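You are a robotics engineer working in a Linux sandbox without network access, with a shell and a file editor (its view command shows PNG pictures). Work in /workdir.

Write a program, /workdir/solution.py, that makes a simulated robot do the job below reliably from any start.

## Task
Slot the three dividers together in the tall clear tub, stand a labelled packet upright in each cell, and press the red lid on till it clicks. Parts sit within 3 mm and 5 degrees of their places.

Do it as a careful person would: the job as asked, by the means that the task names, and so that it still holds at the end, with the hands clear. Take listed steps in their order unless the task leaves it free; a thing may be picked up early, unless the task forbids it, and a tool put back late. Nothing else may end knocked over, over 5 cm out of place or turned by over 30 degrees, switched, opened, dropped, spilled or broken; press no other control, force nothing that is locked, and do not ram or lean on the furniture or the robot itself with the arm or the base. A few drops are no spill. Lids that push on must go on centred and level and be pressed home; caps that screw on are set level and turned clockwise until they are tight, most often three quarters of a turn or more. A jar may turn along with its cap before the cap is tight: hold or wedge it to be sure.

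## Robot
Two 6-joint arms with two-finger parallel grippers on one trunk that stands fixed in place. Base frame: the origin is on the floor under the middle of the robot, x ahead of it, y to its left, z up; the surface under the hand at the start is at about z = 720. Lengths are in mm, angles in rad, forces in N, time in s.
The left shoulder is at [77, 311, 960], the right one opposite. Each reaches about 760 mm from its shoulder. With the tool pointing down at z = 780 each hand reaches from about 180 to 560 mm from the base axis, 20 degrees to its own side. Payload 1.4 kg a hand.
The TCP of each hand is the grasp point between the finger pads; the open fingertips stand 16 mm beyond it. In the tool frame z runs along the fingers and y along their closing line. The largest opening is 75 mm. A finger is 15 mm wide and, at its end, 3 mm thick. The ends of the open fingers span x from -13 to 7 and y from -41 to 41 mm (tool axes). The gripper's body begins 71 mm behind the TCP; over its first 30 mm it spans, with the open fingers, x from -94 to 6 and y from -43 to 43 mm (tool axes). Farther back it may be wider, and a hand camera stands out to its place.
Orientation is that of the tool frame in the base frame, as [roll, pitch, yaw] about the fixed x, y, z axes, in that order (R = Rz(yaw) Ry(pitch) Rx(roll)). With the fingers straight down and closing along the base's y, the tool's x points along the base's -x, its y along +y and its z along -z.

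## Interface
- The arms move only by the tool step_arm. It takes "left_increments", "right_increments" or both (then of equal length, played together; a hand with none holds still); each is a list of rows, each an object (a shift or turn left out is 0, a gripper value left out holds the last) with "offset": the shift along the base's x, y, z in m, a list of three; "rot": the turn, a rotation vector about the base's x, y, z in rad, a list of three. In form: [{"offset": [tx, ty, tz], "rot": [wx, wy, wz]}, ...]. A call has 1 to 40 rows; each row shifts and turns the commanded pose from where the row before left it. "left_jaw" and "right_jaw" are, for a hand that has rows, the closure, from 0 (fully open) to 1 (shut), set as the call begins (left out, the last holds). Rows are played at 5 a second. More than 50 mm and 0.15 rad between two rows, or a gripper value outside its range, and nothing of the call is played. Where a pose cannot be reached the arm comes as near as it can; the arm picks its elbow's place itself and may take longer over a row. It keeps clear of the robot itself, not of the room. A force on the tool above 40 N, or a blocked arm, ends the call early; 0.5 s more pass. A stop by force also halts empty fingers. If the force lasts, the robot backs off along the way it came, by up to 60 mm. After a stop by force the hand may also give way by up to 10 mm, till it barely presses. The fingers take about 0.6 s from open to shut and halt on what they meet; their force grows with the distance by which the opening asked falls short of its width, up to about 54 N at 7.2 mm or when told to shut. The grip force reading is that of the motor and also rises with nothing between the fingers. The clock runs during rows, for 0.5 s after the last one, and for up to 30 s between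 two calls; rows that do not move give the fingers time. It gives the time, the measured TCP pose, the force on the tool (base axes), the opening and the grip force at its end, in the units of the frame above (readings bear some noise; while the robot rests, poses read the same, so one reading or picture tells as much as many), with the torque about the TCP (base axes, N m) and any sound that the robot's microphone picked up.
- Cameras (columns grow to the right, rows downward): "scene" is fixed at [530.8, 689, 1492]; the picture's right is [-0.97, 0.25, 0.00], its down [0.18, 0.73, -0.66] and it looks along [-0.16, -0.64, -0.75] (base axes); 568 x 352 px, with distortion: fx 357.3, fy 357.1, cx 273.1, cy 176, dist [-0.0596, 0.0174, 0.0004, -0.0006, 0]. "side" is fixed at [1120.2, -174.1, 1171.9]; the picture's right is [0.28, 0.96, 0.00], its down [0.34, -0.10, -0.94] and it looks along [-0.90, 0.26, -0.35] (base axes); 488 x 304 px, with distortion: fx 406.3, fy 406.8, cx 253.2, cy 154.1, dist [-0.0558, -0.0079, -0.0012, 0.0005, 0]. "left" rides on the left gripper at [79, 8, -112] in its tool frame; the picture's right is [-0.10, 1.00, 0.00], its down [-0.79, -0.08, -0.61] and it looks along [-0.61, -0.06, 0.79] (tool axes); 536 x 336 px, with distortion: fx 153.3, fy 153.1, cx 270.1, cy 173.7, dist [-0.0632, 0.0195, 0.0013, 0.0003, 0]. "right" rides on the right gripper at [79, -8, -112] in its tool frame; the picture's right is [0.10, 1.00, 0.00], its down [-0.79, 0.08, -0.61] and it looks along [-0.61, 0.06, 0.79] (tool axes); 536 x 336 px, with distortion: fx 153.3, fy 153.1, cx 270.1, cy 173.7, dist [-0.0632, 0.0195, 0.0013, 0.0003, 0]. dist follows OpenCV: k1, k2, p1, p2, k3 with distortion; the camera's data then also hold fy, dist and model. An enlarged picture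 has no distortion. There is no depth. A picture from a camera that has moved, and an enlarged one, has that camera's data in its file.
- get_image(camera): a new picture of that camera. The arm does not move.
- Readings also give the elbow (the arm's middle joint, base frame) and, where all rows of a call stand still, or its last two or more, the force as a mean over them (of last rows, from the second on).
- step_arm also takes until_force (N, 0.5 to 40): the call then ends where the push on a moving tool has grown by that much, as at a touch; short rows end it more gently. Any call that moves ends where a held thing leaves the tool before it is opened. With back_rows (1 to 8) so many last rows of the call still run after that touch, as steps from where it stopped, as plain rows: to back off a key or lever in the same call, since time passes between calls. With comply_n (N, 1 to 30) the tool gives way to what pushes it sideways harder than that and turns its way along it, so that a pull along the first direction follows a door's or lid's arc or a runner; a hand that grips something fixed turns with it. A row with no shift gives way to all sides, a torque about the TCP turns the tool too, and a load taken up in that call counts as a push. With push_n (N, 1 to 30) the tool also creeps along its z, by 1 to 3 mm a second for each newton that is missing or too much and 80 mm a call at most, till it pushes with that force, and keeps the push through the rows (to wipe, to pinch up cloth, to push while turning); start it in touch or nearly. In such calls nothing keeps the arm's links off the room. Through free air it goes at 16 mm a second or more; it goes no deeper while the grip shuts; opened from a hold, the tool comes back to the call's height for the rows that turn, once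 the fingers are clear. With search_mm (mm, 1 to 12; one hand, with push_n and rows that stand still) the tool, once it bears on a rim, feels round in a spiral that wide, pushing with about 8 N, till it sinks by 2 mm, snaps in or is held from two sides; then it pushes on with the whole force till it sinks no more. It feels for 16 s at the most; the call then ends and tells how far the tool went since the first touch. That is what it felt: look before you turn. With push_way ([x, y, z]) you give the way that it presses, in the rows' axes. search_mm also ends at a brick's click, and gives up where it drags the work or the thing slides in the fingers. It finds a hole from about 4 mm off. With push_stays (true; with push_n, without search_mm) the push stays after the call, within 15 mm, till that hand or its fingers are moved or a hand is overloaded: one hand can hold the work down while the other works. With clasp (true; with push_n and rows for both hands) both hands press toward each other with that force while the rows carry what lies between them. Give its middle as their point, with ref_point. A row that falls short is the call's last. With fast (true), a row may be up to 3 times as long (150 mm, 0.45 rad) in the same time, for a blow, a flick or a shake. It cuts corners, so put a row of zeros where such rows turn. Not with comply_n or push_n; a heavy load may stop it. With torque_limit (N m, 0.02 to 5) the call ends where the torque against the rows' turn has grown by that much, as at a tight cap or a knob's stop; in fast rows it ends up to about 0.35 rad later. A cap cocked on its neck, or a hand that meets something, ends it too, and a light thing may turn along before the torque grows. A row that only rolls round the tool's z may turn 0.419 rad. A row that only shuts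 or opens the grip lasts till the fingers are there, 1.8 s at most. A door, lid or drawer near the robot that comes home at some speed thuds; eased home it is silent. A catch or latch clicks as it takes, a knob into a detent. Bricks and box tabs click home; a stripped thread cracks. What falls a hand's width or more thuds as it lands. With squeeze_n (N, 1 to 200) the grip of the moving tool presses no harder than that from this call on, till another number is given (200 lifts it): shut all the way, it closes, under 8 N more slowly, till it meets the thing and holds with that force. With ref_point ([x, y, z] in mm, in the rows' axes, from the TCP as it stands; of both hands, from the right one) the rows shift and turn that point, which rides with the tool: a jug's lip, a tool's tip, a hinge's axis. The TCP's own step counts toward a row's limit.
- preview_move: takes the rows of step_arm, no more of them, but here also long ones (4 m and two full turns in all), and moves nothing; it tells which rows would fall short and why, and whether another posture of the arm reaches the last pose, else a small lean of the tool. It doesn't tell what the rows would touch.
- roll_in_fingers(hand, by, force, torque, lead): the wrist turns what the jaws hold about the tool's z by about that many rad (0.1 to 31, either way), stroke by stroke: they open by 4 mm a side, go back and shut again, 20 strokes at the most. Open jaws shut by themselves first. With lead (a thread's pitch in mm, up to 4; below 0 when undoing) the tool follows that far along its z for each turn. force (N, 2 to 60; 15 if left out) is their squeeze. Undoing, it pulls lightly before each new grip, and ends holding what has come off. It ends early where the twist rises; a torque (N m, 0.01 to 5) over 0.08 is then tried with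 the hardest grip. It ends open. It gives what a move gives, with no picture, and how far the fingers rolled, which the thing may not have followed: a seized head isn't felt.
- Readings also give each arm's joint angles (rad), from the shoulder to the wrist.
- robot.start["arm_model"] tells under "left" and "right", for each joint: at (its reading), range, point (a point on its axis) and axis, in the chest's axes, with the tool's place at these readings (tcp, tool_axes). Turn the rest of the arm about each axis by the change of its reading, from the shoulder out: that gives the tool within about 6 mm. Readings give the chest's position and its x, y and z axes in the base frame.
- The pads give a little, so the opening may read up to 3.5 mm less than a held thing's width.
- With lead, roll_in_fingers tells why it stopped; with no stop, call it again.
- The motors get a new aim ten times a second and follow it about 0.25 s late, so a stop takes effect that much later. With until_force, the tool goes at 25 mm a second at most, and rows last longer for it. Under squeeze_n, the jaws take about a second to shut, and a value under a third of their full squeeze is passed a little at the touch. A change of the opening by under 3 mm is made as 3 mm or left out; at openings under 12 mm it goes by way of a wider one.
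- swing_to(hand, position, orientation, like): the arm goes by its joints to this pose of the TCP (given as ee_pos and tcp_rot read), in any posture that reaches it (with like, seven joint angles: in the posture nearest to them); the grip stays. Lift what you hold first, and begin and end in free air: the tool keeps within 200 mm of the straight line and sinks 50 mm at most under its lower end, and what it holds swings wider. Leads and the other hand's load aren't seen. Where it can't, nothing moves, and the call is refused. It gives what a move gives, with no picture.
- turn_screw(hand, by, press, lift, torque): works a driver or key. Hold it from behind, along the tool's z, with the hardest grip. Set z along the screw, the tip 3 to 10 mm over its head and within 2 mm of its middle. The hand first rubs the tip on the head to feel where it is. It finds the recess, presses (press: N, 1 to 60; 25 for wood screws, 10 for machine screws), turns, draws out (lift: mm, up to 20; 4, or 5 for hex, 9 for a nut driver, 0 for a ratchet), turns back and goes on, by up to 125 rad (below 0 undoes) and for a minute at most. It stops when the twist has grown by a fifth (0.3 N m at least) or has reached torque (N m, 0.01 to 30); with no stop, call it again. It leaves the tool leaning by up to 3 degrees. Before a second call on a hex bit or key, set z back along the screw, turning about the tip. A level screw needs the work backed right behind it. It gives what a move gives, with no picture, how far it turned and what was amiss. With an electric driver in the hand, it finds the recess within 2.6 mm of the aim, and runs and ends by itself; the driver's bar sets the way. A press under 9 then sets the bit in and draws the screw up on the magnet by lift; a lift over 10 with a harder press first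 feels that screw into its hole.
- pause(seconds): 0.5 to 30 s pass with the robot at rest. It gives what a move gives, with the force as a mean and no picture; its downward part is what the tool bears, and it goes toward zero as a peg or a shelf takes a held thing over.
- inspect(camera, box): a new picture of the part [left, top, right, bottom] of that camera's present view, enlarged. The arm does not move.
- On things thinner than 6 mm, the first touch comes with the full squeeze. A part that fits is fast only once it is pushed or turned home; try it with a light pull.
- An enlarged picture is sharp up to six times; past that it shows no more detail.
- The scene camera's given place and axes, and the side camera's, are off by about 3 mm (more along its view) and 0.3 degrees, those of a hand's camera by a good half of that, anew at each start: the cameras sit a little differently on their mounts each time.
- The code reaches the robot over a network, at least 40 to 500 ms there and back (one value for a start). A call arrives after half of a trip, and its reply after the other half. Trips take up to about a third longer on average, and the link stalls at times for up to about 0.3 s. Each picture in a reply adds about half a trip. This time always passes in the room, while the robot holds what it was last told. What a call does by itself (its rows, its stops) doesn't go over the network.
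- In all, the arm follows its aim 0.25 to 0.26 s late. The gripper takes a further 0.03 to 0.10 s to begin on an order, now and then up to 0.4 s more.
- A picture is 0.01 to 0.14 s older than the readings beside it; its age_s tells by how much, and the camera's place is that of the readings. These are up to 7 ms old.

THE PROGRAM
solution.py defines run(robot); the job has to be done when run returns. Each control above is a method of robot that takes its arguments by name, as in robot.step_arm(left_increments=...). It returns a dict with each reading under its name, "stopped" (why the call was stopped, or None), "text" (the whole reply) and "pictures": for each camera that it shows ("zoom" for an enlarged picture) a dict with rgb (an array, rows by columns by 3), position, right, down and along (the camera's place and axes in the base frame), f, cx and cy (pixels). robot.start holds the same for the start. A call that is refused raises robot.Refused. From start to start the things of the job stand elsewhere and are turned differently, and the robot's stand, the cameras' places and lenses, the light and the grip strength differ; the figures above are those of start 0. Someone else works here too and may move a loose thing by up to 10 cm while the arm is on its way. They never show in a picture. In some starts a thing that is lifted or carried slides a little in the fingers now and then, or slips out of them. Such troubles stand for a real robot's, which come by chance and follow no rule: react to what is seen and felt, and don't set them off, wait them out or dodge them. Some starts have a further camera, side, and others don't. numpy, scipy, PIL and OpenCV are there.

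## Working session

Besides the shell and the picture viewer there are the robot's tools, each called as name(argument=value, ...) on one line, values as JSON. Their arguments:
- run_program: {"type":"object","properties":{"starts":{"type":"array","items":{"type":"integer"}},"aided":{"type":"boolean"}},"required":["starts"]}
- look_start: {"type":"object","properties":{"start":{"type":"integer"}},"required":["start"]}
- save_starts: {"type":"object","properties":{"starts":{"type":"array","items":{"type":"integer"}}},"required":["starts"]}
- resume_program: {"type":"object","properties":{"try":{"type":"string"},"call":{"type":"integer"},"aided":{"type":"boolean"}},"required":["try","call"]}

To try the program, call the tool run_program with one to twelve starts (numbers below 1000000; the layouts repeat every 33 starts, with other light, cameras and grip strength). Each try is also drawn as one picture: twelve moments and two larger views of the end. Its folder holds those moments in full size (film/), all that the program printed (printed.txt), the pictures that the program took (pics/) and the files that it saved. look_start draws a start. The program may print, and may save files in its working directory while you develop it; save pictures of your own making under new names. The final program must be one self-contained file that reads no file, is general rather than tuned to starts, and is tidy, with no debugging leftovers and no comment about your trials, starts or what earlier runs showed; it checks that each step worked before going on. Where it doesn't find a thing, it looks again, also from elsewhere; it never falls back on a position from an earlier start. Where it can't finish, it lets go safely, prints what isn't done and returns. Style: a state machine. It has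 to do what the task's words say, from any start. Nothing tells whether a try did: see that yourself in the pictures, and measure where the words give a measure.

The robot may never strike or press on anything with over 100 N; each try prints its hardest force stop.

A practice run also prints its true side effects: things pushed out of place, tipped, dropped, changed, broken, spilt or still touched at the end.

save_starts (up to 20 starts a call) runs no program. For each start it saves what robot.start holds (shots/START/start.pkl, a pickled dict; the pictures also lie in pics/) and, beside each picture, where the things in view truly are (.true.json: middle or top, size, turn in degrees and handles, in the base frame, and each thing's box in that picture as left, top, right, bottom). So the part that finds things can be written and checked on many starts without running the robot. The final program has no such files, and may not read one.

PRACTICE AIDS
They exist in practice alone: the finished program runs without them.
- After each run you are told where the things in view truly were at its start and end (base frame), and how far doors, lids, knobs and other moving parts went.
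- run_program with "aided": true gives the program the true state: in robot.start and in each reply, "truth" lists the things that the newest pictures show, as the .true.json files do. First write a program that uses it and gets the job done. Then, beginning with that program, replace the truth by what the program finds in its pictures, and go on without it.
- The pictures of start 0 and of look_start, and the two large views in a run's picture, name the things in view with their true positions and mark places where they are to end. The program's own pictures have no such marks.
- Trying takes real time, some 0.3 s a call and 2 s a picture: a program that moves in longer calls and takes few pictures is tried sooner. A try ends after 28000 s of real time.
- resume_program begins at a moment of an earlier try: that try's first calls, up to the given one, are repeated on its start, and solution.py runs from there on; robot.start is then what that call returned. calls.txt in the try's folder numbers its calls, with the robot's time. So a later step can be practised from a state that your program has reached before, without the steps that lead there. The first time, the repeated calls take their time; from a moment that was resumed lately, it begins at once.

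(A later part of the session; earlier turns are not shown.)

```bash
cd /workdir; cat src/h_job.py
```

```text
# ---------------------------------------------------------------- the job

# The heights over its place at which a thing halts on its way down, and how nearly it is aimed there (0: not at all).
HALTS = {SHORT: {106: 2, 84: 1, 64: 0, -3: 0}, LONG: {106: 2, 84: 1, 64: 0, 52: 0, -3: 0},
         PACKET: {105: 2, 74: 1.5, 52: 0, 2: 1}, LID: {20: 2, 13: 1, -3: 0}}
PLAIN_HALTS = {25: 1.5, -3: 0}


class GiveUp(Exception):
    """The job cannot be finished."""


class TubMoved(Exception):
    """The tub is not where it was."""


class Job:
    """The state machine: each state is a method that returns the next state."""

    def __init__(self, robot):
        self.world = World(robot)
        self.plan = self.origin = self.failure = None
        self.tries = Counter()
        self.handy_spot = np.zeros(3)  # where the tub was last judged to stand well
        self.judged_at = {}  # the tub's corners when each part in it was last judged

    def attempt(self, verb, thing, most):
        """Counts a try, and gives up after that many."""
        self.tries[verb, thing] += 1
        if self.tries[verb, thing] > most:
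            raise GiveUp(f"could not {verb} the {thing.shape.name}")

    def clicked(self):
        return any(word in arm.sounds for arm in self.world.arms for word in ("snap", "click"))

    # ---- moving

    def nearest_arm(self, place):
        return min(self.world.arms, key=lambda arm: norm(arm.link.base - place))

    def held(self, arm):
        return next((thing for thing in self.world.others() if thing.parent is arm), None)

    def load(self, arm):
        """The corners of what the arm holds, foot first, or its fingertips, in the tool frame."""
        thing = self.held(arm)
        return apply(thing.local, sorted(thing.shape.bulk.points, key=lambda corner: corner[2])) if thing else TIPS

    def foot(self, arm):
        return self.load(arm)[:4]

    def floor(self, arm):
        """The height at which the arm's load clears everything on the table."""
        return CARRY + (0 if self.held(arm) else 35 if self.world.lid.parent else 10)

    def raised(self, arm, tool):
        return shift(z=max(0, self.floor(arm) - apply(tool, self.load(arm))[:, 2].min())) @ tool

    def rise(self, arm):
        if (self.raised(arm, arm.T) - arm.T)[2, 3] > 3:
            arm.slide(self.raised(arm, arm.T), self.foot(arm))

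    def go(self, arm, tool):
        self.rise(arm)
        arm.travel(arm.eased(self.raised(arm, tool), self.foot(arm)), self.load(arm), self.floor(arm))

    def park(self, but=None):
        """Takes the arms out of the way, to where their cameras overlook the bench, and lets them go slack."""
        for arm in self.world.arms:
            if arm is not but and norm((arm.T - arm.post)[:3, 3]) + 100 * norm(twist(inv(arm.T) @ arm.post)[:3]) > 60:
                self.go(arm, arm.post)
                arm.play([arm.q])
                if arm.gap < 70 and not self.held(arm):
                    arm.jaws(75)

    def peer(self, arm, target, swerve=0.0, roll=0.0):
        """Points the hand at a place from above."""
        out = target - arm.link.base
        bearing = math.atan2(out[1], out[0]) + swerve
        at = apply(upright(*arm.link.base[:2], TABLE + 220, bearing), (np.clip(norm(out[:2]) - 50, 270, 440), 0, 0))
        lean = np.cross((0, 0, -1), target - at) / norm(target - at)
        tool = pose(rot(lean * min(1, 0.6 / norm(lean))), at) @ turn(z=bearing + roll) @ DOWN
        if arm.room(self.raised(arm, tool)).min() > 0.03:
            self.park(but=arm)
            self.go(arm, tool)

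    def goal(self, height=0.0):
        """The tool pose that holds the thing that high over its place."""
        _, thing, _, _, _, parent, target = self.plan
        return shift(z=height) @ (parent.T @ target if parent else target) @ inv(thing.local)

    def miss(self, height):
        return self.plan.arm.miss(self.goal(max(height, 0)), self.foot(self.plan.arm))

    def in_reach(self):
        arm = self.plan.arm
        over = arm.eased(self.raised(arm, self.goal()), self.foot(arm))
        return arm.room(np.array([over, self.goal()])).min() > -0.03

    def lower(self, height):
        """Lets the thing down to that height over its place; tells whether nothing held it up."""
        arm = self.plan.arm
        for beyond in 0, 5:
            if self.miss(height)[1] > 4:
                arm.slide(self.goal(height - beyond), self.foot(arm), 6, 24)
        if self.miss(height)[1] > 5:
            self.watch()
        return self.miss(height)[1] <= 5

    def align(self, height, within):
        """Aims the thing at its place by sight, from that height; tells whether it is all the way down there."""
        arm = self.plan.arm
        for _ in range(4):
            if within:
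                arm.settle(self.goal(height), self.foot(arm), within, 4 if height > 15 else 2.5)
            seen = self.watch() or height < 10
            if seen and (self.miss(height)[0] < 1.6 * within or not within):
                break
        return seen and self.miss(height)[1] < 6

    def turn_back(self):
        """Makes the place where the held thing came from its goal."""
        self.plan = self.plan._replace(parent=self.origin[0], target=self.origin[1])

    # ---- looking

    def find(self, things, near=None):
        """Searches near a place, then the whole bench, then each part of it from close by."""
        world = self.world
        nearby = [] if near is None else [(near[0] - 157, near[0] + 157, near[1] - 157, near[1] + 157)]
        for thing in things:
            for member in [thing] + world.inside(thing):
                member.found = False
        if nearby and world.seek(things, nearby):
            return
        self.park()
        if world.seek(things, BENCH):
            return
        for region in nearby + BENCH:
            middle = np.r_[np.reshape(region, (2, 2)).mean(1), TABLE]
            self.peer(self.nearest_arm(middle), middle)
            if world.seek(things, [region]):
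                return
        raise GiveUp(f"could not find the {things[0].shape.name}")

    def stayed(self, thing):
        """Measures a thing anew, searching if need be; tells whether it is still where the plan has it."""
        before = thing.corners()
        if self.world.look([thing]):
            self.find([thing.parent or thing], before.mean(0))
            return False
        return norm(thing.corners() - before).max() < 10

    def watch(self):
        """Measures the held thing, and the tub if it goes there; tells whether the thing was seen."""
        world, (_, thing, arm, _, _, parent, _) = self.world, self.plan
        if not arm.gripping:
            raise Stopped
        missing = world.look([thing, parent] if parent is world.tub else [thing])
        if parent in missing:
            raise TubMoved
        return not missing

    def judge(self, thing):
        """Notes the seat that a part sits in; a packet that only just fits gets none while it can be set anew."""
        thing.seat = None
        if thing.parent is self.world.tub:
            misfit, seat, _ = thing.seating()
            doubtful = thing.shape is PACKET and misfit > SAFE_SHARE and self.tries["pick up", thing] < 4
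            if misfit < 1 and not (doubtful and plan_reseating(self.world, thing)):
                thing.seat, self.judged_at[thing] = seat, self.world.tub.corners()

    def shaken(self):
        """The seated packets that the tub has moved with since they were judged."""
        return [packet for packet in self.world.packets
                if packet.seat is not None and norm(self.judged_at[packet] - self.world.tub.corners()).max() > 3]

    # ---- states

    def survey(self):
        """Finds the things of the job."""
        world = self.world
        self.park()
        scene, kinds = world.cameras[0], ([world.rest], [world.lid], world.packets, [world.tub])
        for things in kinds[:3]:
            world.seek(things, BENCH, [scene])
        for camera in world.cameras[1:] if world.others() else ():
            world.look(world.others(world.rest), [scene, camera])
        for things in kinds:
            if not all(thing.found for thing in things):
                self.find([thing for thing in things if not thing.found])
        world.mark_area()
        return self.calibrate

    def calibrate(self):
        """Learns each arm's errors by looking at the tub from several postures."""
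        world = self.world
        for arm, camera in zip(world.arms, world.cameras[1:]):
            for swerve, roll in (0, 0), (0.25, 1.2), (-0.25, 0), (0.1, -1.2):
                self.peer(arm, apply(world.tub.T, (0, 0, 50)), swerve, roll)
                if world.tub in world.look([world.tub, *world.dividers], [world.cameras[0], camera]):
                    self.find([world.tub], world.tub.T[:3, 3])
        return self.choose

    def choose(self):
        """Plans the next move: the parts in their order, after moving the tub if its cells are hard to reach."""
        world = self.world
        shape = next(filter(world.loose, SEATS), None)
        if not shape:
            return self.finish if self.clicked() else self.press
        if self.shaken() and not world.lid.parent:
            return self.review
        self.plan = plan_restanding(world) if norm(world.tub.T[:3, 3] - self.handy_spot) > 8 else None
        if not self.plan:
            self.handy_spot = world.tub.T[:3, 3]
            self.plan = plan_seating(world, shape) or plan_restanding(world)
        if not self.plan:
            raise GiveUp(f"could not reach to put the {shape.name} in its place")
        return self.approach

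    def approach(self):
        """Brings the open hand just over the thing, looking on the way."""
        _, thing, arm, approach, *_ = self.plan
        self.attempt("pick up", thing, 9)
        self.park(but=arm)
        arm.jaws(opening_for(thing))
        self.go(arm, thing.T @ approach)
        if not all(map(self.stayed, dict.fromkeys([self.world.tub, thing]))):
            return self.choose
        arm.slide(shift(z=30) @ thing.T @ approach)
        return self.grip if self.stayed(thing) else self.choose

    def grip(self):
        """Closes the fingers on the thing; their opening and force tell whether they have it."""
        _, thing, arm, approach, grasp, *_ = self.plan
        way = HANDLING[thing.shape]
        arm.settle(shift(z=30) @ thing.T @ approach, TIPS, 1.5, 6)
        arm.slide(thing.T @ approach, stride=4)
        if arm.miss(thing.T @ approach, TIPS)[1] > 10:
            return self.withdraw
        arm.settle(thing.T @ approach, TIPS, 1.3, 2.5)
        grasp = shift(*((inv(thing.T) @ arm.T - grasp)[:3, 3] * (1, 0, 1))) @ grasp
        arm.jaws(0, way.squeeze)
        if not arm.gripping or arm.gap > way.width + 4:
            return self.withdraw
        self.origin = thing.parent, thing.local
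        thing.put(inv(grasp), doubt((0.4, 1, 0.4, 1, 0.3, 1), grasp[:3, 3]), arm)
        for each in self.world.arms:
            each.sounds = ""
        return self.lift

    def lift(self):
        """Takes the thing straight up, and sees how it sits in the fingers."""
        self.rise(self.plan.arm)
        if not self.plan.arm.gripping:
            return self.retrieve
        self.world.look([self.plan.thing])
        return self.carry

    def carry(self):
        """Brings the thing over its place, or back if that is out of reach as it is held now."""
        self.attempt("seat", self.plan.thing, 12)
        if not self.in_reach():
            self.turn_back()
        self.go(self.plan.arm, self.goal())
        self.watch()
        return self.insert if self.miss(0)[0] < 15 else self.carry

    def insert(self):
        """Lets the thing down by stages; where it catches, it is lifted for another try."""
        halts = HALTS[self.plan.thing.shape] if self.plan.parent is self.world.tub else PLAIN_HALTS
        for height, within in halts.items():
            if not (self.lower(height) and self.align(height, within)):
                return self.lift
        return self.release

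    def release(self):
        """Hands the thing over to what it stands on."""
        _, thing, _, _, _, parent, target = self.plan
        local = inv(parent.T) @ thing.T if parent else thing.T
        level = upright(*local[:2, 3], target[2, 3], yaw_of(local))
        if not parent:
            thing.stand(level)
        elif thing.shape is LID:
            thing.put(local, doubt((2, 3)), parent)
        elif thing.shape is PACKET:
            thing.put(level, doubt((1.2, 0.4, 1.5, 1.5, 1.5, 0.5)), parent)
        else:
            thing.put(target, doubt((0.3, 0.4)), parent)
        return self.withdraw

    def withdraw(self):
        """Opens the fingers and draws them straight up."""
        _, thing, arm, *_ = self.plan
        arm.jaws(min(75, max(arm.gap, opening_for(thing))))
        self.rise(arm)
        arm.jaws(75)
        return self.finish if self.failure else self.check

    def check(self):
        """Looks whether the thing sits in a seat; if not, it is still loose and is taken up again."""
        world, thing = self.world, self.plan.thing
        missing = world.look([thing, world.tub] if thing.parent is world.tub else [thing])
        if thing.parent in missing:
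            raise TubMoved
        if missing:
            return self.retrieve
        self.judge(thing)
        return self.choose

    def review(self):
        """Measures shaken packets anew from several viewpoints; those that have slid count as loose again."""
        world, packets = self.world, self.shaken()
        middle = apply(world.tub.T, (0, 0, 60))
        for packet in packets:
            packet.loosen(doubt((0, 0, 2, 3, 2.5, 0)))
        for roll in 0, 1.2, -1.2:
            self.peer(self.nearest_arm(middle), middle, 0, roll)
            for packet in packets:
                world.look([packet, world.tub], enough=CLEARLY_SEEN)
        for packet in packets:
            self.judge(packet)
        return self.choose

    def retrieve(self):
        """Finds a thing that got away, from other viewpoints: where it last stood or was bound, else anywhere."""
        world, (_, thing, arm, _, _, parent, target) = self.world, self.plan
        self.attempt("keep track of", thing, 4)
        places = [self.origin if self.held(arm) else (thing.parent, thing.local), (parent, target)]
        last, thing.found, thing.seat = thing.T[:3, 3], False, None
        self.rise(arm)
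        arm.jaws(75)
        for holder, local in places:
            thing.put(local, doubt((2, 2.5)), holder)
            for roll in 0, 1.2, -1.2:
                self.peer(arm, thing.corners().mean(0), 0, roll)
                if not world.look([thing], enough=CLEARLY_SEEN):
                    thing.found = True
                    self.judge(thing)
                    return self.choose
        if thing in world.dividers:
            raise GiveUp(f"lost the {thing.shape.name}")
        self.find([thing], last)
        return self.choose

    def follow_tub(self):
        """Draws the hand clear and finds where the tub has gone."""
        world = self.world
        self.attempt("keep track of", world.tub, 8)
        self.rise(self.plan.arm)
        if world.look([world.tub]):
            self.find([world.tub], world.tub.T[:3, 3])
            self.park(but=self.plan.arm)
        return self.lift if self.held(self.plan.arm) else self.check

    def recover(self):
        """After a move that ended early: goes on from what is in the hand."""
        self.attempt("move freely at", self.world.tub, 12)
        if not self.plan:
            return self.survey
        return self.lift if self.held(self.plan.arm) else self.withdraw

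    def press(self):
        """Pushes the lid down on both sides of its handle, harder each time, till it clicks."""
        world, lid = self.world, self.world.lid
        self.attempt("press home", lid, 4)
        self.plan = plan_pressing(world)
        if not self.plan:
            raise GiveUp("could not reach to press the lid")
        arm, grasp = self.plan.arm, self.plan.grasp
        self.park(but=arm)
        arm.jaws(PRESSING.opening)
        self.go(arm, lid.T @ grasp)
        if not self.stayed(lid):
            return self.check
        arm.slide(shift(z=28) @ lid.T @ grasp)
        arm.settle(shift(z=28) @ lid.T @ grasp, TIPS, 2.0)
        arm.slide(lid.T @ grasp, stride=6)
        for force in 20, 27, 32:
            if not self.clicked():
                arm.bear_down(force)
        return self.withdraw

    def abandon(self):
        """Sets what is still held down where it came from."""
        if not (self.plan and self.held(self.plan.arm)):
            return self.finish
        self.turn_back()
        self.park(but=self.plan.arm)
        self.go(self.plan.arm, self.goal())
        if self.lower(25) and self.align(25, 1.5):
            self.lower(-3)
        return self.release

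    def finish(self):
        """Takes the hands clear."""
        self.park()
        return None

    def report(self):
        left = Counter(part.shape.name for part in self.world.parts if part.seat is None)
        undone = [f"{name} not in place ({count})" for name, count in left.items()]
        undone += [] if self.clicked() else ["lid not clicked home"]
        print(f"Not finished: {self.failure}. Still open: {', '.join(undone)}." if undone else
              "Done: three dividers and six packets are in the tub, and the lid has clicked home.")


def run(robot):
    """Steps through the states; after a failure, each further trouble leads to a plainer ending."""
    job = Job(robot)
    remedies = {Stopped: job.recover, TubMoved: job.follow_tub}
    endings = iter([job.abandon, job.abandon, job.finish, None])
    state = job.survey
    while state:
        try:
            state = state()
        except Exception as trouble:
            if type(trouble) in remedies and not job.failure:
                state = remedies[type(trouble)]
            else:
                job.failure, state = job.failure or trouble, next(endings)
    job.report()
```

```bash
cd /workdir; cat src/f_world.py; cat mc1.txt mc2.txt | cut -c1-200; nproc; cat t19.py
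```

```text
# ---------------------------------------------------------------- the things on the table

class Camera(Frame):
    """A camera, fixed in the room or riding on an arm."""

    def __init__(self, robot, name, belief, arm=None):
        self.robot, self.name, self.lens = robot, name, robot.start["pictures"][name]
        self.mount = (inv(read_pose(robot.start, name)) if arm else np.eye(4)) @ camera_pose(self.lens)
        super().__init__(belief, self.mount, (0.2, 0.2, 0.2, 1.8, 1.8, 3) if arm else (0.3, 0.3, 0.3, 3, 3, 6), arm)

    def view(self, points):
        """An enlarged picture of the points, or None if they are out of sight."""
        local, lens = apply(inv(self.T), points), self.lens
        slopes = local[:, :2] / np.maximum(local[:, 2:], 10)
        spread = np.minimum((slopes ** 2).sum(1, keepdims=True), 1)
        pixels = slopes * (1 + lens.get("dist", [0])[0] * spread) * lens["f"] + (lens["cx"], lens["cy"])
        size = np.array(lens["rgb"].shape[1::-1])
        M = motion(self, self.T)[:2]
        margin = 3 + 2 * lens["f"] * math.sqrt(np.trace(M @ self.belief.covariance @ M.T))
        low, high = (pixels.min(0) - margin).clip(0, size), (pixels.max(0) + margin).clip(0, size)
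        if (high - low).min() < 6:
            return None
        half = size * max(((high - low) / size).max(), 1 / 6) / 2
        middle = ((low + high) / 2).clip(half, size - half)
        frame = np.rint(np.r_[middle - half, middle + half]).astype(int).tolist()
        return View(self.robot.inspect(camera=self.name, box=frame)["pictures"]["zoom"], self)


class Thing(Frame):
    """A part of the job; it stands on the table, sits in another thing or is held by an arm."""

    def __init__(self, belief, shape):
        super().__init__(belief, np.eye(4), (0, 0))
        self.shape, self.found, self.seat = shape, False, None

    @property
    def form(self):
        return PINCHED_PACKET if self.shape is PACKET and isinstance(self.parent, Arm) else self.shape

    def corners(self):
        return apply(self.T, self.shape.bulk.points)

    def seating(self):
        """For a part in the tub: the share of its play by which it is off the nearest seat, its index and pose."""
        middle, fits = shift(z=self.shape.height / 2), []
        for (index, seat), half in product(enumerate(SEATS[self.shape]), HALF_TURNS):
            off = twist(inv(seat @ half @ middle) @ self.local @ middle) / PLAY[self.shape]
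            fits.append((max(norm(off[:3]) / DEG, norm(off[3:])), index, seat @ half))
        return min(fits, key=lambda entry: entry[0])

    def stand(self, T):
        lean = 0.8 if self.shape in (PACKET, LID) else 0.2
        self.put(T, doubt((lean, lean, 3, 4, 4, lean)))

    def unsettle(self, scale):
        """Allows for a nudge, or a slide in the fingers, since the thing was last seen."""
        if isinstance(self.parent, Arm):
            give, swing = {PACKET: (0.5, 0.5), TUB: (0.5, 2)}.get(self.shape, (0.05, 2))
            self.loosen(doubt(scale * np.array([give, swing, give, 2, 0.05, 2]), inv(self.local)[:3, 3]))
        elif self.parent:
            self.loosen(doubt(scale * np.array([0.2, 0.05, 0.1, 0.3, 0.2, 0.05])))
        else:
            self.loosen(doubt(scale * np.array([0, 0, 1.5, 2, 2, 0])))


Ghost = namedtuple("Ghost", "form T")
BENCH = [(230, 650, y, y + 315) for y in (-480, -165, 150)]  # all that the arms reach, in three regions
FAR_SIDE = 490  # the x beyond which a packet may stand among other things
SEEN, CLEARLY_SEEN = 0.4, 0.55  # shares of an outline that lie on edges


class World:
    """The arms, cameras and things, and the looking that keeps the belief about them true."""

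    def __init__(self, robot):
        self.belief = belief = Belief()
        self.arms = []
        self.arms += [Arm(robot, side, belief, self.arms) for side in ("right", "left")]
        self.cameras = [Camera(robot, "scene", belief)] + [Camera(robot, a.side, belief, a) for a in self.arms]
        self.tub, self.rest, self.lid = (Thing(belief, shape) for shape in (TUB, REST, LID))
        self.dividers = [Thing(belief, shape) for shape, _ in RACKED]
        self.packets = [Thing(belief, PACKET) for _ in SEATS[PACKET]]
        self.parts = [*self.dividers, *self.packets, self.lid]
        self.base, self.area = Frame(belief, np.eye(4), (0, 0)), None
        for divider, (_, slot) in zip(self.dividers, RACKED):
            divider.put(slot, doubt((0.5, 0.05, 0.2, 0.5, 0.3, 0.05)), self.rest)

    def others(self, *things):
        return [t for t in (self.tub, self.rest, *self.parts) if t.found and t not in things]

    def inside(self, holder):
        return [part for part in self.parts if part.parent is holder]

    def loose(self, shape):
        return [part for part in self.parts if part.shape is shape and part.seat is None]

    def free_seats(self, shape):
        return sorted(set(range(len(SEATS[shape]))) - {part.seat for part in self.parts if part.shape is shape})

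    def mark_area(self):
        """Notes where things may be put down: between those of the job, short of the far side's clutter."""
        corners = [(min(x, FAR_SIDE) if t.shape is PACKET else x, y) for t in self.others() for x, y, _ in t.corners()]
        self.area = Solid([(x + a, y + b, z) for x, y in corners
                           for a, b, z in product((-10, 10), (-10, 10), (0, TABLE + RIM))])

    def spots(self, step):
        (x0, y0, _), (x1, y1, _) = self.area.points.min(0), self.area.points.max(0)
        return product(np.arange(x0, x1, step), np.arange(y0, y1, step), [TABLE])

    def obstacles(self, *ignored):
        chest = apply(shift(50, 0, 800), walls(250, 870, 65))
        return np.concatenate([chest[chest[:, 0] > 100]] + [apply(t.T, t.shape.skin) for t in self.others(*ignored)])

    def sightings(self, views, things):
        result = []
        for view in views:
            robot = [(gripper(round(arm.gap))[:-2], arm) for arm in self.arms]
            robot += [(arm.limbs(), self.base) for arm in self.arms if arm is not view.camera.parent]
            result += [Sighting(view, thing, robot + [(t.shape.opaque, t) for t in self.others(thing)])
                       for thing in things]
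        return result

    def look(self, things, cameras=None, enough=SEEN):
        """Measures the things anew; returns those that are not where they were believed to be."""
        points = np.concatenate([thing.corners() for thing in things])
        views = [view for view in (camera.view(points) for camera in cameras or self.cameras) if view]
        movable = dict.fromkeys(things + [t.parent for t in things if isinstance(t.parent, Thing)])
        before, taken = self.belief.save(), {part: part.T[:3, 3] for part in self.parts if part.found}

        def mistaken(thing):
            return thing in self.parts and any(norm(thing.T[:3, 3] - taken[t]) < 10 for t in taken if t is not thing)

        def attempt(doubted):
            self.belief.restore(before)
            for thing in movable:
                thing.unsettle(4 if any(thing in (t, t.parent) for t in doubted) else 1)
            prior, sightings = self.belief.save(), self.sightings(views, things)
            match(self.belief, sightings)
            sightings = [s for s in sightings if not mistaken(s.thing)]
            return merit(sightings) - 5 * len(doubted), sightings, prior, self.belief.mean - prior[0]

        def share(thing):
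            return support([s for s in best[1] if s.thing is thing]) - 0.1 * (thing is self.tub and not thing.parent)

        best = attempt([])
        doubted = [t for t in things if share(t) < CLEARLY_SEEN and t.seat is None]
        if doubted:
            best = max(best, attempt(doubted), key=lambda result: result[0])
        missing, (_, sightings, prior, change) = [t for t in things if share(t) < enough], best
        self.belief.restore(prior)
        fit(self.belief, [s for s in sightings if s.thing not in missing and support([s]) > 0.3], change, (2, 1.5, 1.2))
        return missing

    def sweep(self, thing, region, cameras):
        """Upright poses in the region (x from, to, y from, to) where the thing's outline shows: score, x, y, yaw."""
        x_range, y_range = np.reshape(region, (2, 2))
        corners = np.array(list(product(x_range + (-40, 40), y_range + (-40, 40), (TABLE, TABLE + RIM))))
        views = [view for view in (camera.view(corners) for camera in cameras) if view]
        grid = np.array(list(product(range(-50, 51, 5), range(-50, 51, 5), [0])))
        steps = [(grid @ view.camera.T[:3, :3]).T[..., None].astype(np.float32) for view in views]
        shape = rest_shape([(d.shape, d.local) for d in self.inside(thing)]) if thing is self.rest else thing.shape
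        found = []
        for x, y, yaw in product(np.arange(*x_range, 105) + 52, np.arange(*y_range, 105) + 52,
                                 np.arange(0, math.pi, min(0.2, 14 / shape.length))):
            total = np.zeros(len(grid))
            for view, step in zip(views, steps):
                sighting = Sighting(view, Ghost(shape, upright(x, y, TABLE, yaw)))
                if shape is not TUB:
                    sighting.cull()
                place, _, run, normal = sighting.outline(120)
                across, down, depth = step + place.T[:, None].astype(np.float32)
                columns, rows = view.centre[0] + view.f * across / depth, view.centre[1] + view.f * down / depth
                total += view.score(shape, columns, rows, run, normal, 2) / (worth(run).sum() + 2)
            found += [(total[k], x + grid[k, 0], y + grid[k, 1], yaw) for k in np.argsort(-total)[:12]]
        return found

    def seek(self, things, regions, cameras=None):
        """Searches the regions for lost things of one shape; tells whether all were found."""
        things, cameras = list(things), cameras or self.cameras
        found = np.array([row for region in regions for row in self.sweep(things[0], region, cameras)])
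        for other in self.others():
            if not other.parent:
                middles = found[:, 1:] * (1, 1, 0) + (0, 0, TABLE + 10)
                found = found[other.shape.bulk.gap(apply(inv(other.T), middles)) > 8]
        for score, x, y, yaw in distinct(found[np.argsort(-found[:, 0])], (0, 1, 1, 0), 25, len(things) + 3):
            if not things or score < 0.05 * len(cameras):
                break
            thing = things[0]
            thing.stand(upright(x, y, TABLE, yaw))
            group = [thing] + self.inside(thing)
            shown = group[1:] if thing is self.rest else group[:1]
            for member in group:
                member.found = True
            if len(self.look(shown, cameras)) < len(shown):
                things.pop(0)
            else:
                for member in group:
                    member.found = False
        return not things
10  0 Shl3 Lol1 Lol1 Par0 Par0 Par1 Par1 Par1 Par3 Lil1 7.6s
10  1 Shr0 Lor0 Lor0 Par0 Par0 Par0 Par0 Par0 Par0 Lir1 9.8s
10  2 Shr1 Lor0 Lol1 Par0 Par0 Par0 Par1 Par1 Par2 Lil1 6.4s
10  3 Shr0 Lor0 Lor0 Par0 Par0 Par0 Par0 Par1 Par1 Lil0 9.1s
10  4 Shr3 Lor1 Lol2 Par0 Par0 Par0 Par0 Par0 Par1 Lil3 7.6s
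10  5 Shl0 Lol0 Lol0 Par0 Par0 Pal0 Par0 Par3 Par5 Lil0 4.6s
10  6 Shr0 Lor0 Lor2 Par1 Par1 Par1 Par1 Par3 Par3 Lil5 7.3s
10  7 Shr0 Lor0 Lor0 Par0 Par0 Par0 Par0 Par0 Par0 Lil2 7.0s
10  8 *Tur19 Shr1 Lor0 Lor1 Par0 Par0 Par0 Par1 Par1 Par3 Lil1 18.6s
10  9 *Tur21 Shr0 Lor0 Lor0 Par0 Par0 Par0 Par1 Par1 Par3 Lil3 22.1s
10 10 Shl0 Lol0 Lol0 Par0 Pal0 Par0 Pal0 Par1 Par4 Lil0 7.1s
10 11 Shl0 Lol1 Lor1 Par0 Par0 Par0 Par1 Par1 Par1 Lil1 8.9s
10 12 *Pal1 *Pal1 *Tur15 Shl0 Lol0 Lol0 Pal0 Par0 Pal0 Par1 Par1 Pal1 Lil0 50.0s
10 13 Shl3 Lol2 Lor4 Par0 Par0 Par1 Par1 Par2 Par3 Lil2 9.3s
10 14 Shr1 Lor1 Lor1 Par0 Par0 Par1 Par1 Par2 Par3 *Lil3 Lir1 6.6s
10 15 Shl1 Lol1 Lor1 Par0 Par0 Par0 Par0 Par1 Par1 Lil1 8.8s
10 16 Shr0 Lor0 Lor0 Par0 Par0 Par0 Par1 Par3 Pal7 Lil6 5.9s
10 17 *Tur21 Shr1 Lor0 Lor1 Par0 Par1 Par1 Par1 Par2 Par3 Lil2 12.9s
10 18 Shl1 Lor1 Lor2 Par0 Par0 Par0 Par0 Par0 Par1 Lil3 9.1s
10 19 Shr0 Lor1 Lor1 Par0 Par0 Par1 Par3 Par2 Par3 *Lil0 Lir0 8.1s
10 20 Shl1 Lol0 Lol1 Par0 Par0 Par0 Par0 Par2 Par2 Lil0 11.3s
10 21 Shl0 Lol0 Lor1 Par0 Par0 Par0 Par0 Par0 Par0 Lil0 10.5s
10 22 Shl0 Lol0 Lol0 Par0 Par0 Par0 Par0 Par0 Par4 Lil0 8.9s
10 23 Shr0 Lor0 Lor0 Par0 Par0 Par0 Par0 Par2 Par7 *Lil5 Lir4 6.2s
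10 24 Shl0 Lol0 Lol0 Par0 Par0 Par0 Par0 Par0 Pal2 Lil0 11.7s
10 25 Shl0 Lol0 Lol1 Pal0 Par0 Par0 Par3 Pal5 Par6 Lil0 4.8s
10 26 Shl3 Lor1 Lol3 Par0 Par0 Par1 Par2 Par3 Par3 *Lil1 Lir1 8.3s
10 27 *Tur25 Shr0 Lor0 Lor0 Par0 Par0 Par0 Par1 Par1 Par5 *Lil0 Lir0 18.9s
20 12 *Pal0 *Pal0 *Tur15 Shl0 Lol0 Lol0 Par0 Pal0 Par0 Pal0 Par1 Pal1 Lil0 49.2s
20 30 *Par0 *Pal0 *Tur23 Shl0 Lol0 Lol1 Par0 Par0 Par0 Pal1 Par2 Par5 Lil0 45.2s
20 27 *Tur26 Shr0 Lor0 Lor0 Par0 Par0 Par0 Par1 Par2 Par4 *Lil0 Lir0 19.2s
20 31 *Tur114 Shl1 Lol0 Lol1 Par0 Par0 Par0 Par0 Par1 Pal12 Lil0 21.9s
20 26 Shl3 Lor1 Lol2 Par0 Par0 Par1 Par1 Par3 Par4 Lil3 7.4s
20 14 Shr1 Lor1 Lor1 Par0 Par0 Par0 Par1 Par2 Par3 *Lil3 Lir1 6.4s
21 12 *Pal0 *Pal0 *Tur14 Shl0 Lol0 Lol0 Pal0 Par0 Pal0 Par0 Pal1 Par1 Lil0 50.1s
21 30 *Par1 *Tur30 Shl3 Lol1 Lol2 Par0 Par1 Pal1 Par1 Par1 Par6 Lil1 34.5s
21 27 *Tur25 Shr0 Lor0 Lor0 Par0 Par0 Par0 Par0 Par2 Par5 *Lil0 Lir0 19.5s
21 31 *Tur113 Shl1 Lol0 Lol1 Par0 Par0 Par0 Par0 Par1 Pal12 Lil0 21.8s
21 26 Shl3 Lor1 Lol3 Par0 Par0 Par1 Par1 Par3 Par3 Lil5 8.1s
21 14 Shr1 Lor1 Lor1 Par0 Par0 Par1 Par1 Par2 Par3 *Lil3 Lir1 6.5s
2
"""Monte Carlo of the planner: python3 t19.py seed0 seed1 layouts..."""
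import sys;ARG=sys.argv[1:]
exec(open('t3.py').read().split("if __name__")[0])
def jog(rng,mm,deg): return upright(*rng.normal(0,mm,2),0,rng.normal(0,deg)*DEG)
for seed in range(int(ARG[0]),int(ARG[1])):
  for st in list(map(int,ARG[2:])) or range(33):
    j=world_at(st,seed);w=j.world;o='%d %2d'%(seed,st);t0=time.time();rng=np.random.default_rng(seed*77+st)
    DR=rng.uniform(0.5,4);J=float(os.environ.get('J',1));G=shift(*rng.normal(0,3*J,2),0)
    for t in (w.tub,w.rest,w.lid,*w.packets): t.stand(G@t.T@jog(rng,J,J))
    w.mark_area();n=w.arms[1].span.stop;m0=w.belief.mean[:n].copy()
    try:
        for k in range(20):
            if j.choose()!=j.approach: break
            p=j.plan;o+=' %s%s%s%.0f'%('' if p.parent else '*',p.thing.shape.name[:2].title(),p.arm.side[0],p.cost)
            p.thing.put(p.target if p.parent else p.target@jog(rng,1.5,1),doubt((0,0)),p.parent)
            if p.parent: p.thing.seat=p.thing.seating()[1]
            j.shaken=lambda:[]
            if p.thing in w.dividers:
                v=p.arm.link.base[:2]-w.tub.T[:2,3];w.tub.stand(shift(*(DR*v/norm(v)),0)@w.tub.T@jog(rng,1.5,0.4))
            w.belief.mean[:n]=m0+0.25*rng.multivariate_normal(np.zeros(n),w.belief.covariance[:n,:n])
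        else: o+=' FAIL loop'
        if not plan_pressing(w): o+=' FAIL press'
    except GiveUp as e: o+=' FAIL '+str(e)
    print(o,'%.1fs'%(time.time()-t0),flush=True)
```

```bash
cd /workdir; cat dev/hook.py; echo ------; cat var/res.py; echo -----; cat build.sh; ls var; ls runs | tail -30; cat tl.py; cat truth.py
```

```text
# ======== development hooks (not part of the final program)
import os,traceback
NAMES={'packet':'yellow label packet','lid':'red tub lid','short divider':'short divider','long divider':'long divider','tub':'tall clear tub','divider rest':'divider rest'}
class Dev: log=[];truth={};n=0;last=[];job=None;t0=time.time();moves=[];save=True;dir='.'
class Proxy:
    def __init__(s,r): s.r=r;s.start=r.start;s.Refused=r.Refused;Dev.log.append(('start',{},r.start))
    def __getattr__(s,name):
        def f(**k):
            r=getattr(s.r,name)(**k);rr=dict(r)
            if r.get('pictures'): rr['pictures']={c:dict(p,rgb=cv2.imencode('.png',np.asarray(p['rgb']))[1]) for c,p in r['pictures'].items()} if Dev.save else None
            Dev.log.append((name,k,rr))
            for t in r.get('truth') or []: Dev.truth[(t['name'],tuple(t['centre']))]=t
            if r.get('stopped'): print('   STOPPED',len(Dev.log)-1,r['stopped'])
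            if name!='inspect':
                for l in r['text'].split('\n'):
                    if not l.startswith(('left','right','chest','clock')): print('   TEXT',len(Dev.log)-1,l)
            return r
        return f
def versus(t):
    c=apply(t.T,(0,0,t.shape.height/2));T=[u for u in Dev.truth.values() if u['name']==NAMES[t.shape.name]]
    if not T: return ''
    u=min(T,key=lambda u:norm(c-u['centre']))
    return 'err %s yaw %.1f tilt %.1f/%s'%((c-u['centre']).round(1),wrap(yaw_of(t.T)-u.get('yaw',0)*DEG,math.pi)/DEG,tilt_of(t.T)/DEG,u.get('tilt'))
_sight=World.sightings
def sight(self,views,things):
    Dev.last=views;return _sight(self,views,things)
World.sightings=sight
_look=World.look
def look(self,things,*a,**k):
    Dev.truth={};t0=time.process_time();r=_look(self,things,*a,**k);Dev.n+=1;dt=time.process_time()-t0
    S=_sight(self,Dev.last,things)
    for s in S: s.cull();s.measure(1.2)
    print('  look %d c%d %.1fs'%(Dev.n,len(Dev.log)-1,dt),' | '.join('%s%s %.2f (%s) %s'%('MISSING '*(t in r),t.shape.name[:6].strip(),support([s for s in S if s.thing is t]),' '.join('%s%.2f/%d'%(s.view.camera.name[0],support([s]),s.length) for s in S if s.thing is t),versus(t)) for t in things))
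    p=Dev.job.plan
    if p and p.thing in things and p.thing.parent and p.thing.parent is not self.rest: print('       misfit',(twist(inv(p.parent.T@p.target if p.parent else p.target)@p.thing.T)/U).round(1),'gap',p.arm.gap,'F',p.arm.reply[p.arm.side+'_wrist_force'],'slid',(twist(inv(p.grasp)@inv(p.thing.local))/U).round(1) if p.thing.parent is p.arm else '')
    if Dev.last: cv2.imwrite(Dev.dir+'/look%03d.jpg'%Dev.n,tile([draw([s for s in S if s.view is v],text='%d %s'%(Dev.n,v.camera.name)) for v in Dev.last],3),[1,88])
    return r
World.look=look
_play=Arm.play
def play(self,aims,*a,**k):
    q0=self.q;r=_play(self,aims,*a,**k);Dev.moves.append((self.side,q0,np.array(aims),self.q,self.reply[self.side+'_wrist_force'],self.reply[self.side+'_ft_torque'],len(Dev.log)-1));return r
Arm.play=play
_settle=Arm.settle
def settle(self,tool,points,*a,**k):
    n=len(Dev.log);m=self.miss(tool,points);r=_settle(self,tool,points,*a,**k);print('       settle %.1f %.1f -> %.1f %.1f in %d'%(*m,*self.miss(tool,points),len(Dev.log)-n));return r
Arm.settle=settle
_lower=Job.lower
def lower(self,h):
    n=len(Dev.moves);r=_lower(self,h);print('       lower %d: %.1f %.1f in %d%s'%(h,*self.miss(h),len(Dev.moves)-n,'' if r else ' BLOCKED'));return r
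Job.lower=lower
import io
Dev.states=[];Dev.resume=None
def named(): return {k:v for k,v in globals().items() if isinstance(v,Shape) or (isinstance(v,type) and v.__module__==Job.__module__)}
def freeze(job):
    ids={id(v):k for k,v in named().items()};ids[id(job.world.arms[0].robot)]='robot'
    for c in job.world.cameras: ids[id(c.lens)]='lens '+c.name
    b=io.BytesIO();p=type('P',(pickle.Pickler,),{'persistent_id':lambda s,o:ids.get(id(o))})(b);p.dump(job.__dict__);return b.getvalue()
def thaw(data,robot,start):
    N=dict(named(),robot=robot,**{'lens '+c:p for c,p in start['pictures'].items()})
    return type('P',(pickle.Unpickler,),{'persistent_load':lambda s,k:N[k]})(io.BytesIO(data)).load()
def resume(folder,call,state=None):
    start,states=pickle.load(open('/workdir/runs/%s/states.pkl'%folder,'rb'));_,name,n,data=[s for s in states if s[0]==call][0]
    def init(self,robot): self.__dict__=thaw(data,robot,start);Dev.log[:]=[('start',{},start)]+[None]*call;Dev.n=n;Dev.job=self
    Job.__init__=init;Job.survey=lambda self:getattr(self,state or name)
def traced(name):
    f=getattr(Job,name)
    def g(self,*a,**k):
        Dev.job=self;p=self.plan
        print(name.upper(),'c%d %.0fs'%(len(Dev.log)-1,time.time()-Dev.t0),*(('%s %s cost %.1f at %s grasp %s tilt %.0f to %s'%(p.thing.shape.name,p.arm.side,p.cost,p.thing.T[:2,3].round(),p.grasp[:3,3].round(),180-tilt_of(p.grasp)/DEG,p.target[:3,3].round()),) if name=='approach' else ()))
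        if Dev.save: Dev.states.append((len(Dev.log)-1,name,Dev.n,freeze(self)))
        return f(self,*a,**k)
    setattr(Job,name,g)
for name in list(vars(Job))[list(vars(Job)).index('survey'):]:
    if callable(getattr(Job,name,None)) and not name.startswith('_'): traced(name)
_run=run
_print=print
Dev.out=None
def print(*a,**k):
    t=' '.join(map(str,a))
    if not Dev.save: return _print(t)
    Dev.out=Dev.out or open('full.txt','w');Dev.out.write(t+'\n');Dev.out.flush()
    if not t.startswith((' ','CHOOSE','APPROACH','GRIP','LIFT','CARRY','INSERT','RELEASE','CHECK','WITHDRAW','REPORT','SURVEY','CALIB','FINISH')) or 'heard' in t: _print(t[-900:])
def run(robot):
    cv2.setNumThreads(1)
    try: _run(Proxy(robot))
    except Exception: print(traceback.format_exc())
    finally:
        if Dev.save: pickle.dump(Dev.log,open('log.pkl','wb'));pickle.dump(Dev.moves,open('moves.pkl','wb'));pickle.dump((Dev.log[0][2],Dev.states),open('states.pkl','wb'))
    print('END c%d %.0fs'%(len(Dev.log)-1,time.time()-Dev.t0))
_distinct=distinct
def distinct(rows,scale,apart,count):
    r=_distinct(rows,scale,apart,count)
    if apart==25: print('  candidates',' '.join('%.2f(%d,%d)'%tuple(x[:3]) for x in r))
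    return r
------
resume('027_start100',221,'retrieve')
-----
#!/bin/bash
cd /workdir
if [ "$1" = final ]; then cat src/*.py > solution.py; else cat src/*.py dev/dbg.py dev/hook.py $1 > solution.py; fi
python3 -c "import ast;ast.parse(open('solution.py').read())" && wc -l solution.py
a.py
b.py
base.py
c.py
d.py
drop.py
fault.py
res.py
reseat.py
tight.py
032_start232
032_start25
032_start31
033_start103
033_start111
033_start23
033_start232
033_start31
033_start5
034_start235
034_start236
034_start237
034_start238
034_start239
034_start240
034_start241
034_start242
034_start243
034_start244
034_start245
034_start246
035_start243
036_start144
036_start177
036_start242
036_start243
037_start144
037_start177
037_start210
037_start243
"""timeline of true tub pose and packets in the tub frame"""
import sys,pickle,numpy as np,math,re
d=sys.argv[1];log=pickle.load(open(d+'/log.pkl','rb'))
st=[(int(m.group(2)),m.group(1)) for m in re.finditer(r'^([A-Z_]+) c(\d+)',open(d+'/full.txt').read(),re.M)]
C=[(x,y) for x in(-35.75,35.75) for y in(-39,0,39)];last=None
for n,e in enumerate(log):
    if not e or not e[2].get('truth'): continue
    T=e[2]['truth'];tub=[t for t in T if t['name']=='tall clear tub']
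    if not tub: continue
    tub=tub[0];a=math.radians(tub.get('yaw',0));R=np.array([[math.cos(a),math.sin(a)],[-math.sin(a),math.cos(a)]]);P={}
    for t in T:
        if 'packet' in t['name'] and abs(t['centre'][2]-768)<2:
            p=R@(np.array(t['centre'][:2])-tub['centre'][:2]);k=int(np.argmin([np.hypot(*(p-c)) for c in C]))
            if np.hypot(*(p-C[k]))<15: P[k]=p-C[k]
    cur=(np.r_[tub['centre'][:2],tub.get('yaw',0)],P)
    if last is None or np.abs(cur[0]-last[0]).max()>1.5 or any(k not in last[1] or np.abs(P[k]-last[1][k]).max()>float(sys.argv[2]) for k in P):
        print(n,[s for c,s in st if c<=n][-1:],cur[0],' '.join('%d:(%.0f,%.0f)'%(k,*P[k]) for k in sorted(P)))
        last=(cur[0],{**(last[1] if last else {}),**P})
"""true misfit of every part in the tub frame at the end of aided runs"""
import sys,glob,pickle,numpy as np,math
S={'short divider':[(0,0)],'long divider':[(0,19.5),(0,-19.5)],'red tub lid':[(0,0)],'yellow label packet':[(x,y) for x in(-35.75,35.75) for y in(-39,0,39)]}
Z={'short divider':756,'long divider':756,'red tub lid':827,'yellow label packet':768}
A=[]
for d in sorted(sum([glob.glob('runs/%s*'%a) for a in sys.argv[1:]],[])):
    log=pickle.load(open(d+'/log.pkl','rb'));T={}
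    for e in log[::-1]:
        if e and e[0]=='inspect':
            for t in e[2].get('truth') or []: T[t['name'],tuple(t['centre'])]=t
        elif T: break
    T=list(T.values());tub=[t for t in T if t['name']=='tall clear tub']
    if not tub: print(d,'no truth');continue
    tub=tub[0];c=np.mean([t['centre'][:2] for t in T if t['name'] in('tall clear tub','red tub lid','short divider','long divider') and np.hypot(*np.subtract(t['centre'],tub['centre'])[:2])<25],0)
    yaw=tub['yaw']+np.mean([(t['yaw']-tub['yaw']+45)%90-45 for t in T if t['name'] in('tall clear tub','red tub lid','short divider','long divider')]) if 'yaw' in tub else 0
    a=math.radians(yaw);R=np.array([[math.cos(a),math.sin(a)],[-math.sin(a),math.cos(a)]]);o=''
    for t in T:
        if t['name'] in S:
            p=R@(np.array(t['centre'][:2])-c);k=min(S[t['name']],key=lambda s:np.hypot(*(p-s)));e=(p-k)*np.where(np.array(k)<0,-1,1);dz=t['centre'][2]-Z[t['name']]
            if 'packet' in t['name']: A.append(e);o+=' %.1f'%np.hypot(*e)
            if np.hypot(*e)>2.9 or dz or (t.get('tilt') or 0)>3: o+='<<%s %s dz %s tilt %s>>'%(t['name'],e.round(1),dz,t.get('tilt'))
    print(d[5:],o)
A=np.array(A);print(len(A),'mean',A.mean(0).round(2),'std',A.std(0).round(2))
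```

```bash
cd /workdir; pgrep -af t19.py; wc -l mc1.txt mc2.txt; grep -i -E "FAIL|Traceback|Error" mc1.txt mc2.txt | head; for r in 037_start210:570 032_start103:806 032_start111:947 032_start31:765; do f=${r%:*}; c=${r#*:}; echo == $f; grep -E "^[A-Z_]+ c$c " runs/$f/full.txt; python3 tl.py runs/$f 1.8 | tail -8; done; ls old
```

```text
  81 mc1.txt
  45 mc2.txt
 126 total
== 037_start210
CHOOSE c570 950s
APPROACH c570 951s lid left cost 1.0 at [578. 284.] grasp [ 0.  0. 33.] tilt 35 to [ 0.  0. 91.]
396 ['INSERT'] [525.  32.   0.] 0:(-1,2) 1:(-2,2) 2:(-0,2)
398 ['INSERT'] [525.  32.   0.] 0:(-1,2) 1:(-0,1) 2:(-0,2)
453 ['WITHDRAW'] [525.  32.   0.] 0:(-1,2) 1:(-1,2) 2:(-0,2) 5:(-1,0)
497 ['INSERT'] [525.  32.   0.] 0:(-1,2) 1:(-1,2) 2:(-0,2) 3:(-3,0) 5:(-1,0)
499 ['INSERT'] [525.  32.   0.] 0:(-1,2) 1:(-1,2) 2:(-0,2) 3:(-2,2) 5:(-1,0)
505 ['INSERT'] [525.  32.   0.] 0:(-0,2) 1:(-1,2) 2:(-0,2) 3:(-1,0) 5:(-1,0)
534 ['LIFT'] [564.  48.  14.] 0:(6,-2) 1:(6,0) 2:(-4,1) 3:(4,1) 5:(0,-2)
559 ['INSERT'] [564.  48.  14.] 0:(6,-2) 1:(6,0) 2:(-4,1) 3:(4,1) 4:(-2,1) 5:(0,-2)
== 032_start103
CHOOSE c806 1282s
APPROACH c806 1282s lid right cost 4.7 at [466. 203.] grasp [-16.   0.  33.] tilt 45 to [ 0.  0. 91.]
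584 ['LIFT'] [ 483. -127. -177.] 1:(-0,3) 3:(2,-3) 4:(3,-6) 5:(0,1)
604 ['INSERT'] [ 483. -127. -177.] 1:(-0,3) 3:(-1,-1) 4:(3,-6) 5:(0,1)
649 ['INSERT'] [ 483. -127. -177.] 1:(-0,3) 2:(2,3) 3:(0,0) 4:(3,-6) 5:(0,1)
672 ['LIFT'] [ 490. -145. -177.] 1:(2,4) 2:(7,-9) 3:(-1,4) 4:(-0,5) 5:(3,5)
699 ['INSERT'] [ 490. -145. -177.] 1:(2,4) 2:(3,-0) 3:(-1,4) 4:(-0,5) 5:(3,4)
747 ['INSERT'] [ 490. -145. -177.] 0:(-0,-2) 1:(2,4) 2:(2,-0) 3:(-1,4) 4:(-0,5) 5:(3,4)
772 ['LIFT'] [ 492. -126. -177.] 0:(1,10) 1:(1,-4) 2:(-0,-3) 3:(-1,-5) 4:(-3,-5) 5:(-4,-6)
797 ['INSERT'] [ 492. -126. -177.] 0:(-0,-0) 1:(1,-4) 2:(-0,-3) 3:(-1,-5) 4:(-3,-5) 5:(-4,-6)
== 032_start111
CHOOSE c947 1625s
APPROACH c947 1626s lid left cost 0.5 at [577. 284.] grasp [ 0.  0. 33.] tilt 30 to [ 0.  0. 91.]
727 ['INSERT'] [ 525.   17. -166.] 0:(0,0) 1:(0,-1) 4:(-0,-2) 5:(0,2)
777 ['INSERT'] [ 525.   17. -166.] 0:(0,0) 1:(-0,-0) 2:(4,3) 4:(-0,-2) 5:(0,2)
778 ['INSERT'] [ 525.   17. -166.] 0:(0,0) 1:(-0,-0) 2:(2,1) 4:(-0,-2) 5:(0,2)
804 ['LIFT'] [ 533.    2. -165.] 0:(-1,3) 1:(1,3) 2:(4,-9) 4:(1,6) 5:(4,-5)
831 ['INSERT'] [ 533.    2. -165.] 0:(-1,3) 1:(1,3) 2:(2,0) 4:(1,6) 5:(4,-5)
885 ['INSERT'] [ 533.    2. -165.] 0:(-1,3) 1:(1,3) 2:(1,0) 3:(-2,-4) 4:(1,6) 5:(4,-5)
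913 ['LIFT'] [ 525.   22. -167.] 0:(-4,-5) 1:(3,-6) 2:(5,-5) 3:(-5,9) 4:(2,-5) 5:(-1,1)
942 ['WITHDRAW'] [ 525.   22. -167.] 0:(-4,-5) 1:(3,-6) 2:(5,-5) 3:(1,-1) 4:(2,-5) 5:(-1,1)
== 032_start31
CHOOSE c765 1387s
APPROACH c765 1388s lid left cost 0.1 at [477. 265.] grasp [ 0.  0. 33.] tilt 20 to [ 0.  0. 91.]
562 ['INSERT'] [407. -63. -89.] 0:(2,-2) 1:(-1,-0) 3:(-0,0) 5:(-1,0)
587 ['LIFT'] [402. -61. -87.] 0:(3,2) 1:(-0,2) 3:(-1,1) 5:(0,1)
608 ['INSERT'] [402. -61. -87.] 0:(-1,-0) 1:(-0,2) 3:(-1,1) 5:(0,1)
653 ['INSERT'] [402. -61. -87.] 0:(-0,-0) 1:(-0,2) 2:(2,3) 3:(-1,1) 5:(0,1)
676 ['LIFT'] [425. -55. -85.] 0:(-0,-3) 1:(1,2) 2:(7,-9) 3:(0,4) 5:(1,3)
700 ['INSERT'] [424. -55. -85.] 0:(0,-2) 1:(1,3) 2:(0,1) 3:(0,5) 5:(1,4)
754 ['INSERT'] [424. -55. -85.] 0:(0,-2) 1:(1,3) 2:(0,1) 3:(0,5) 4:(-2,-3) 5:(1,4)
755 ['INSERT'] [424. -55. -85.] 0:(0,-2) 1:(1,3) 2:(0,1) 3:(0,5) 4:(-1,-1) 5:(1,4)
b_vision.py
cal.pkl
final_a.py
final_b.py
m0.png
m1.png
m2.png
mont.py
src_011
src_017
src_021
src_025
summ.py
summ.txt
t1.py
t10.py
t11.py
t2.py
t3.py
t4.py
t5.py
t6.py
t7.py
t8.py
t9.py
```

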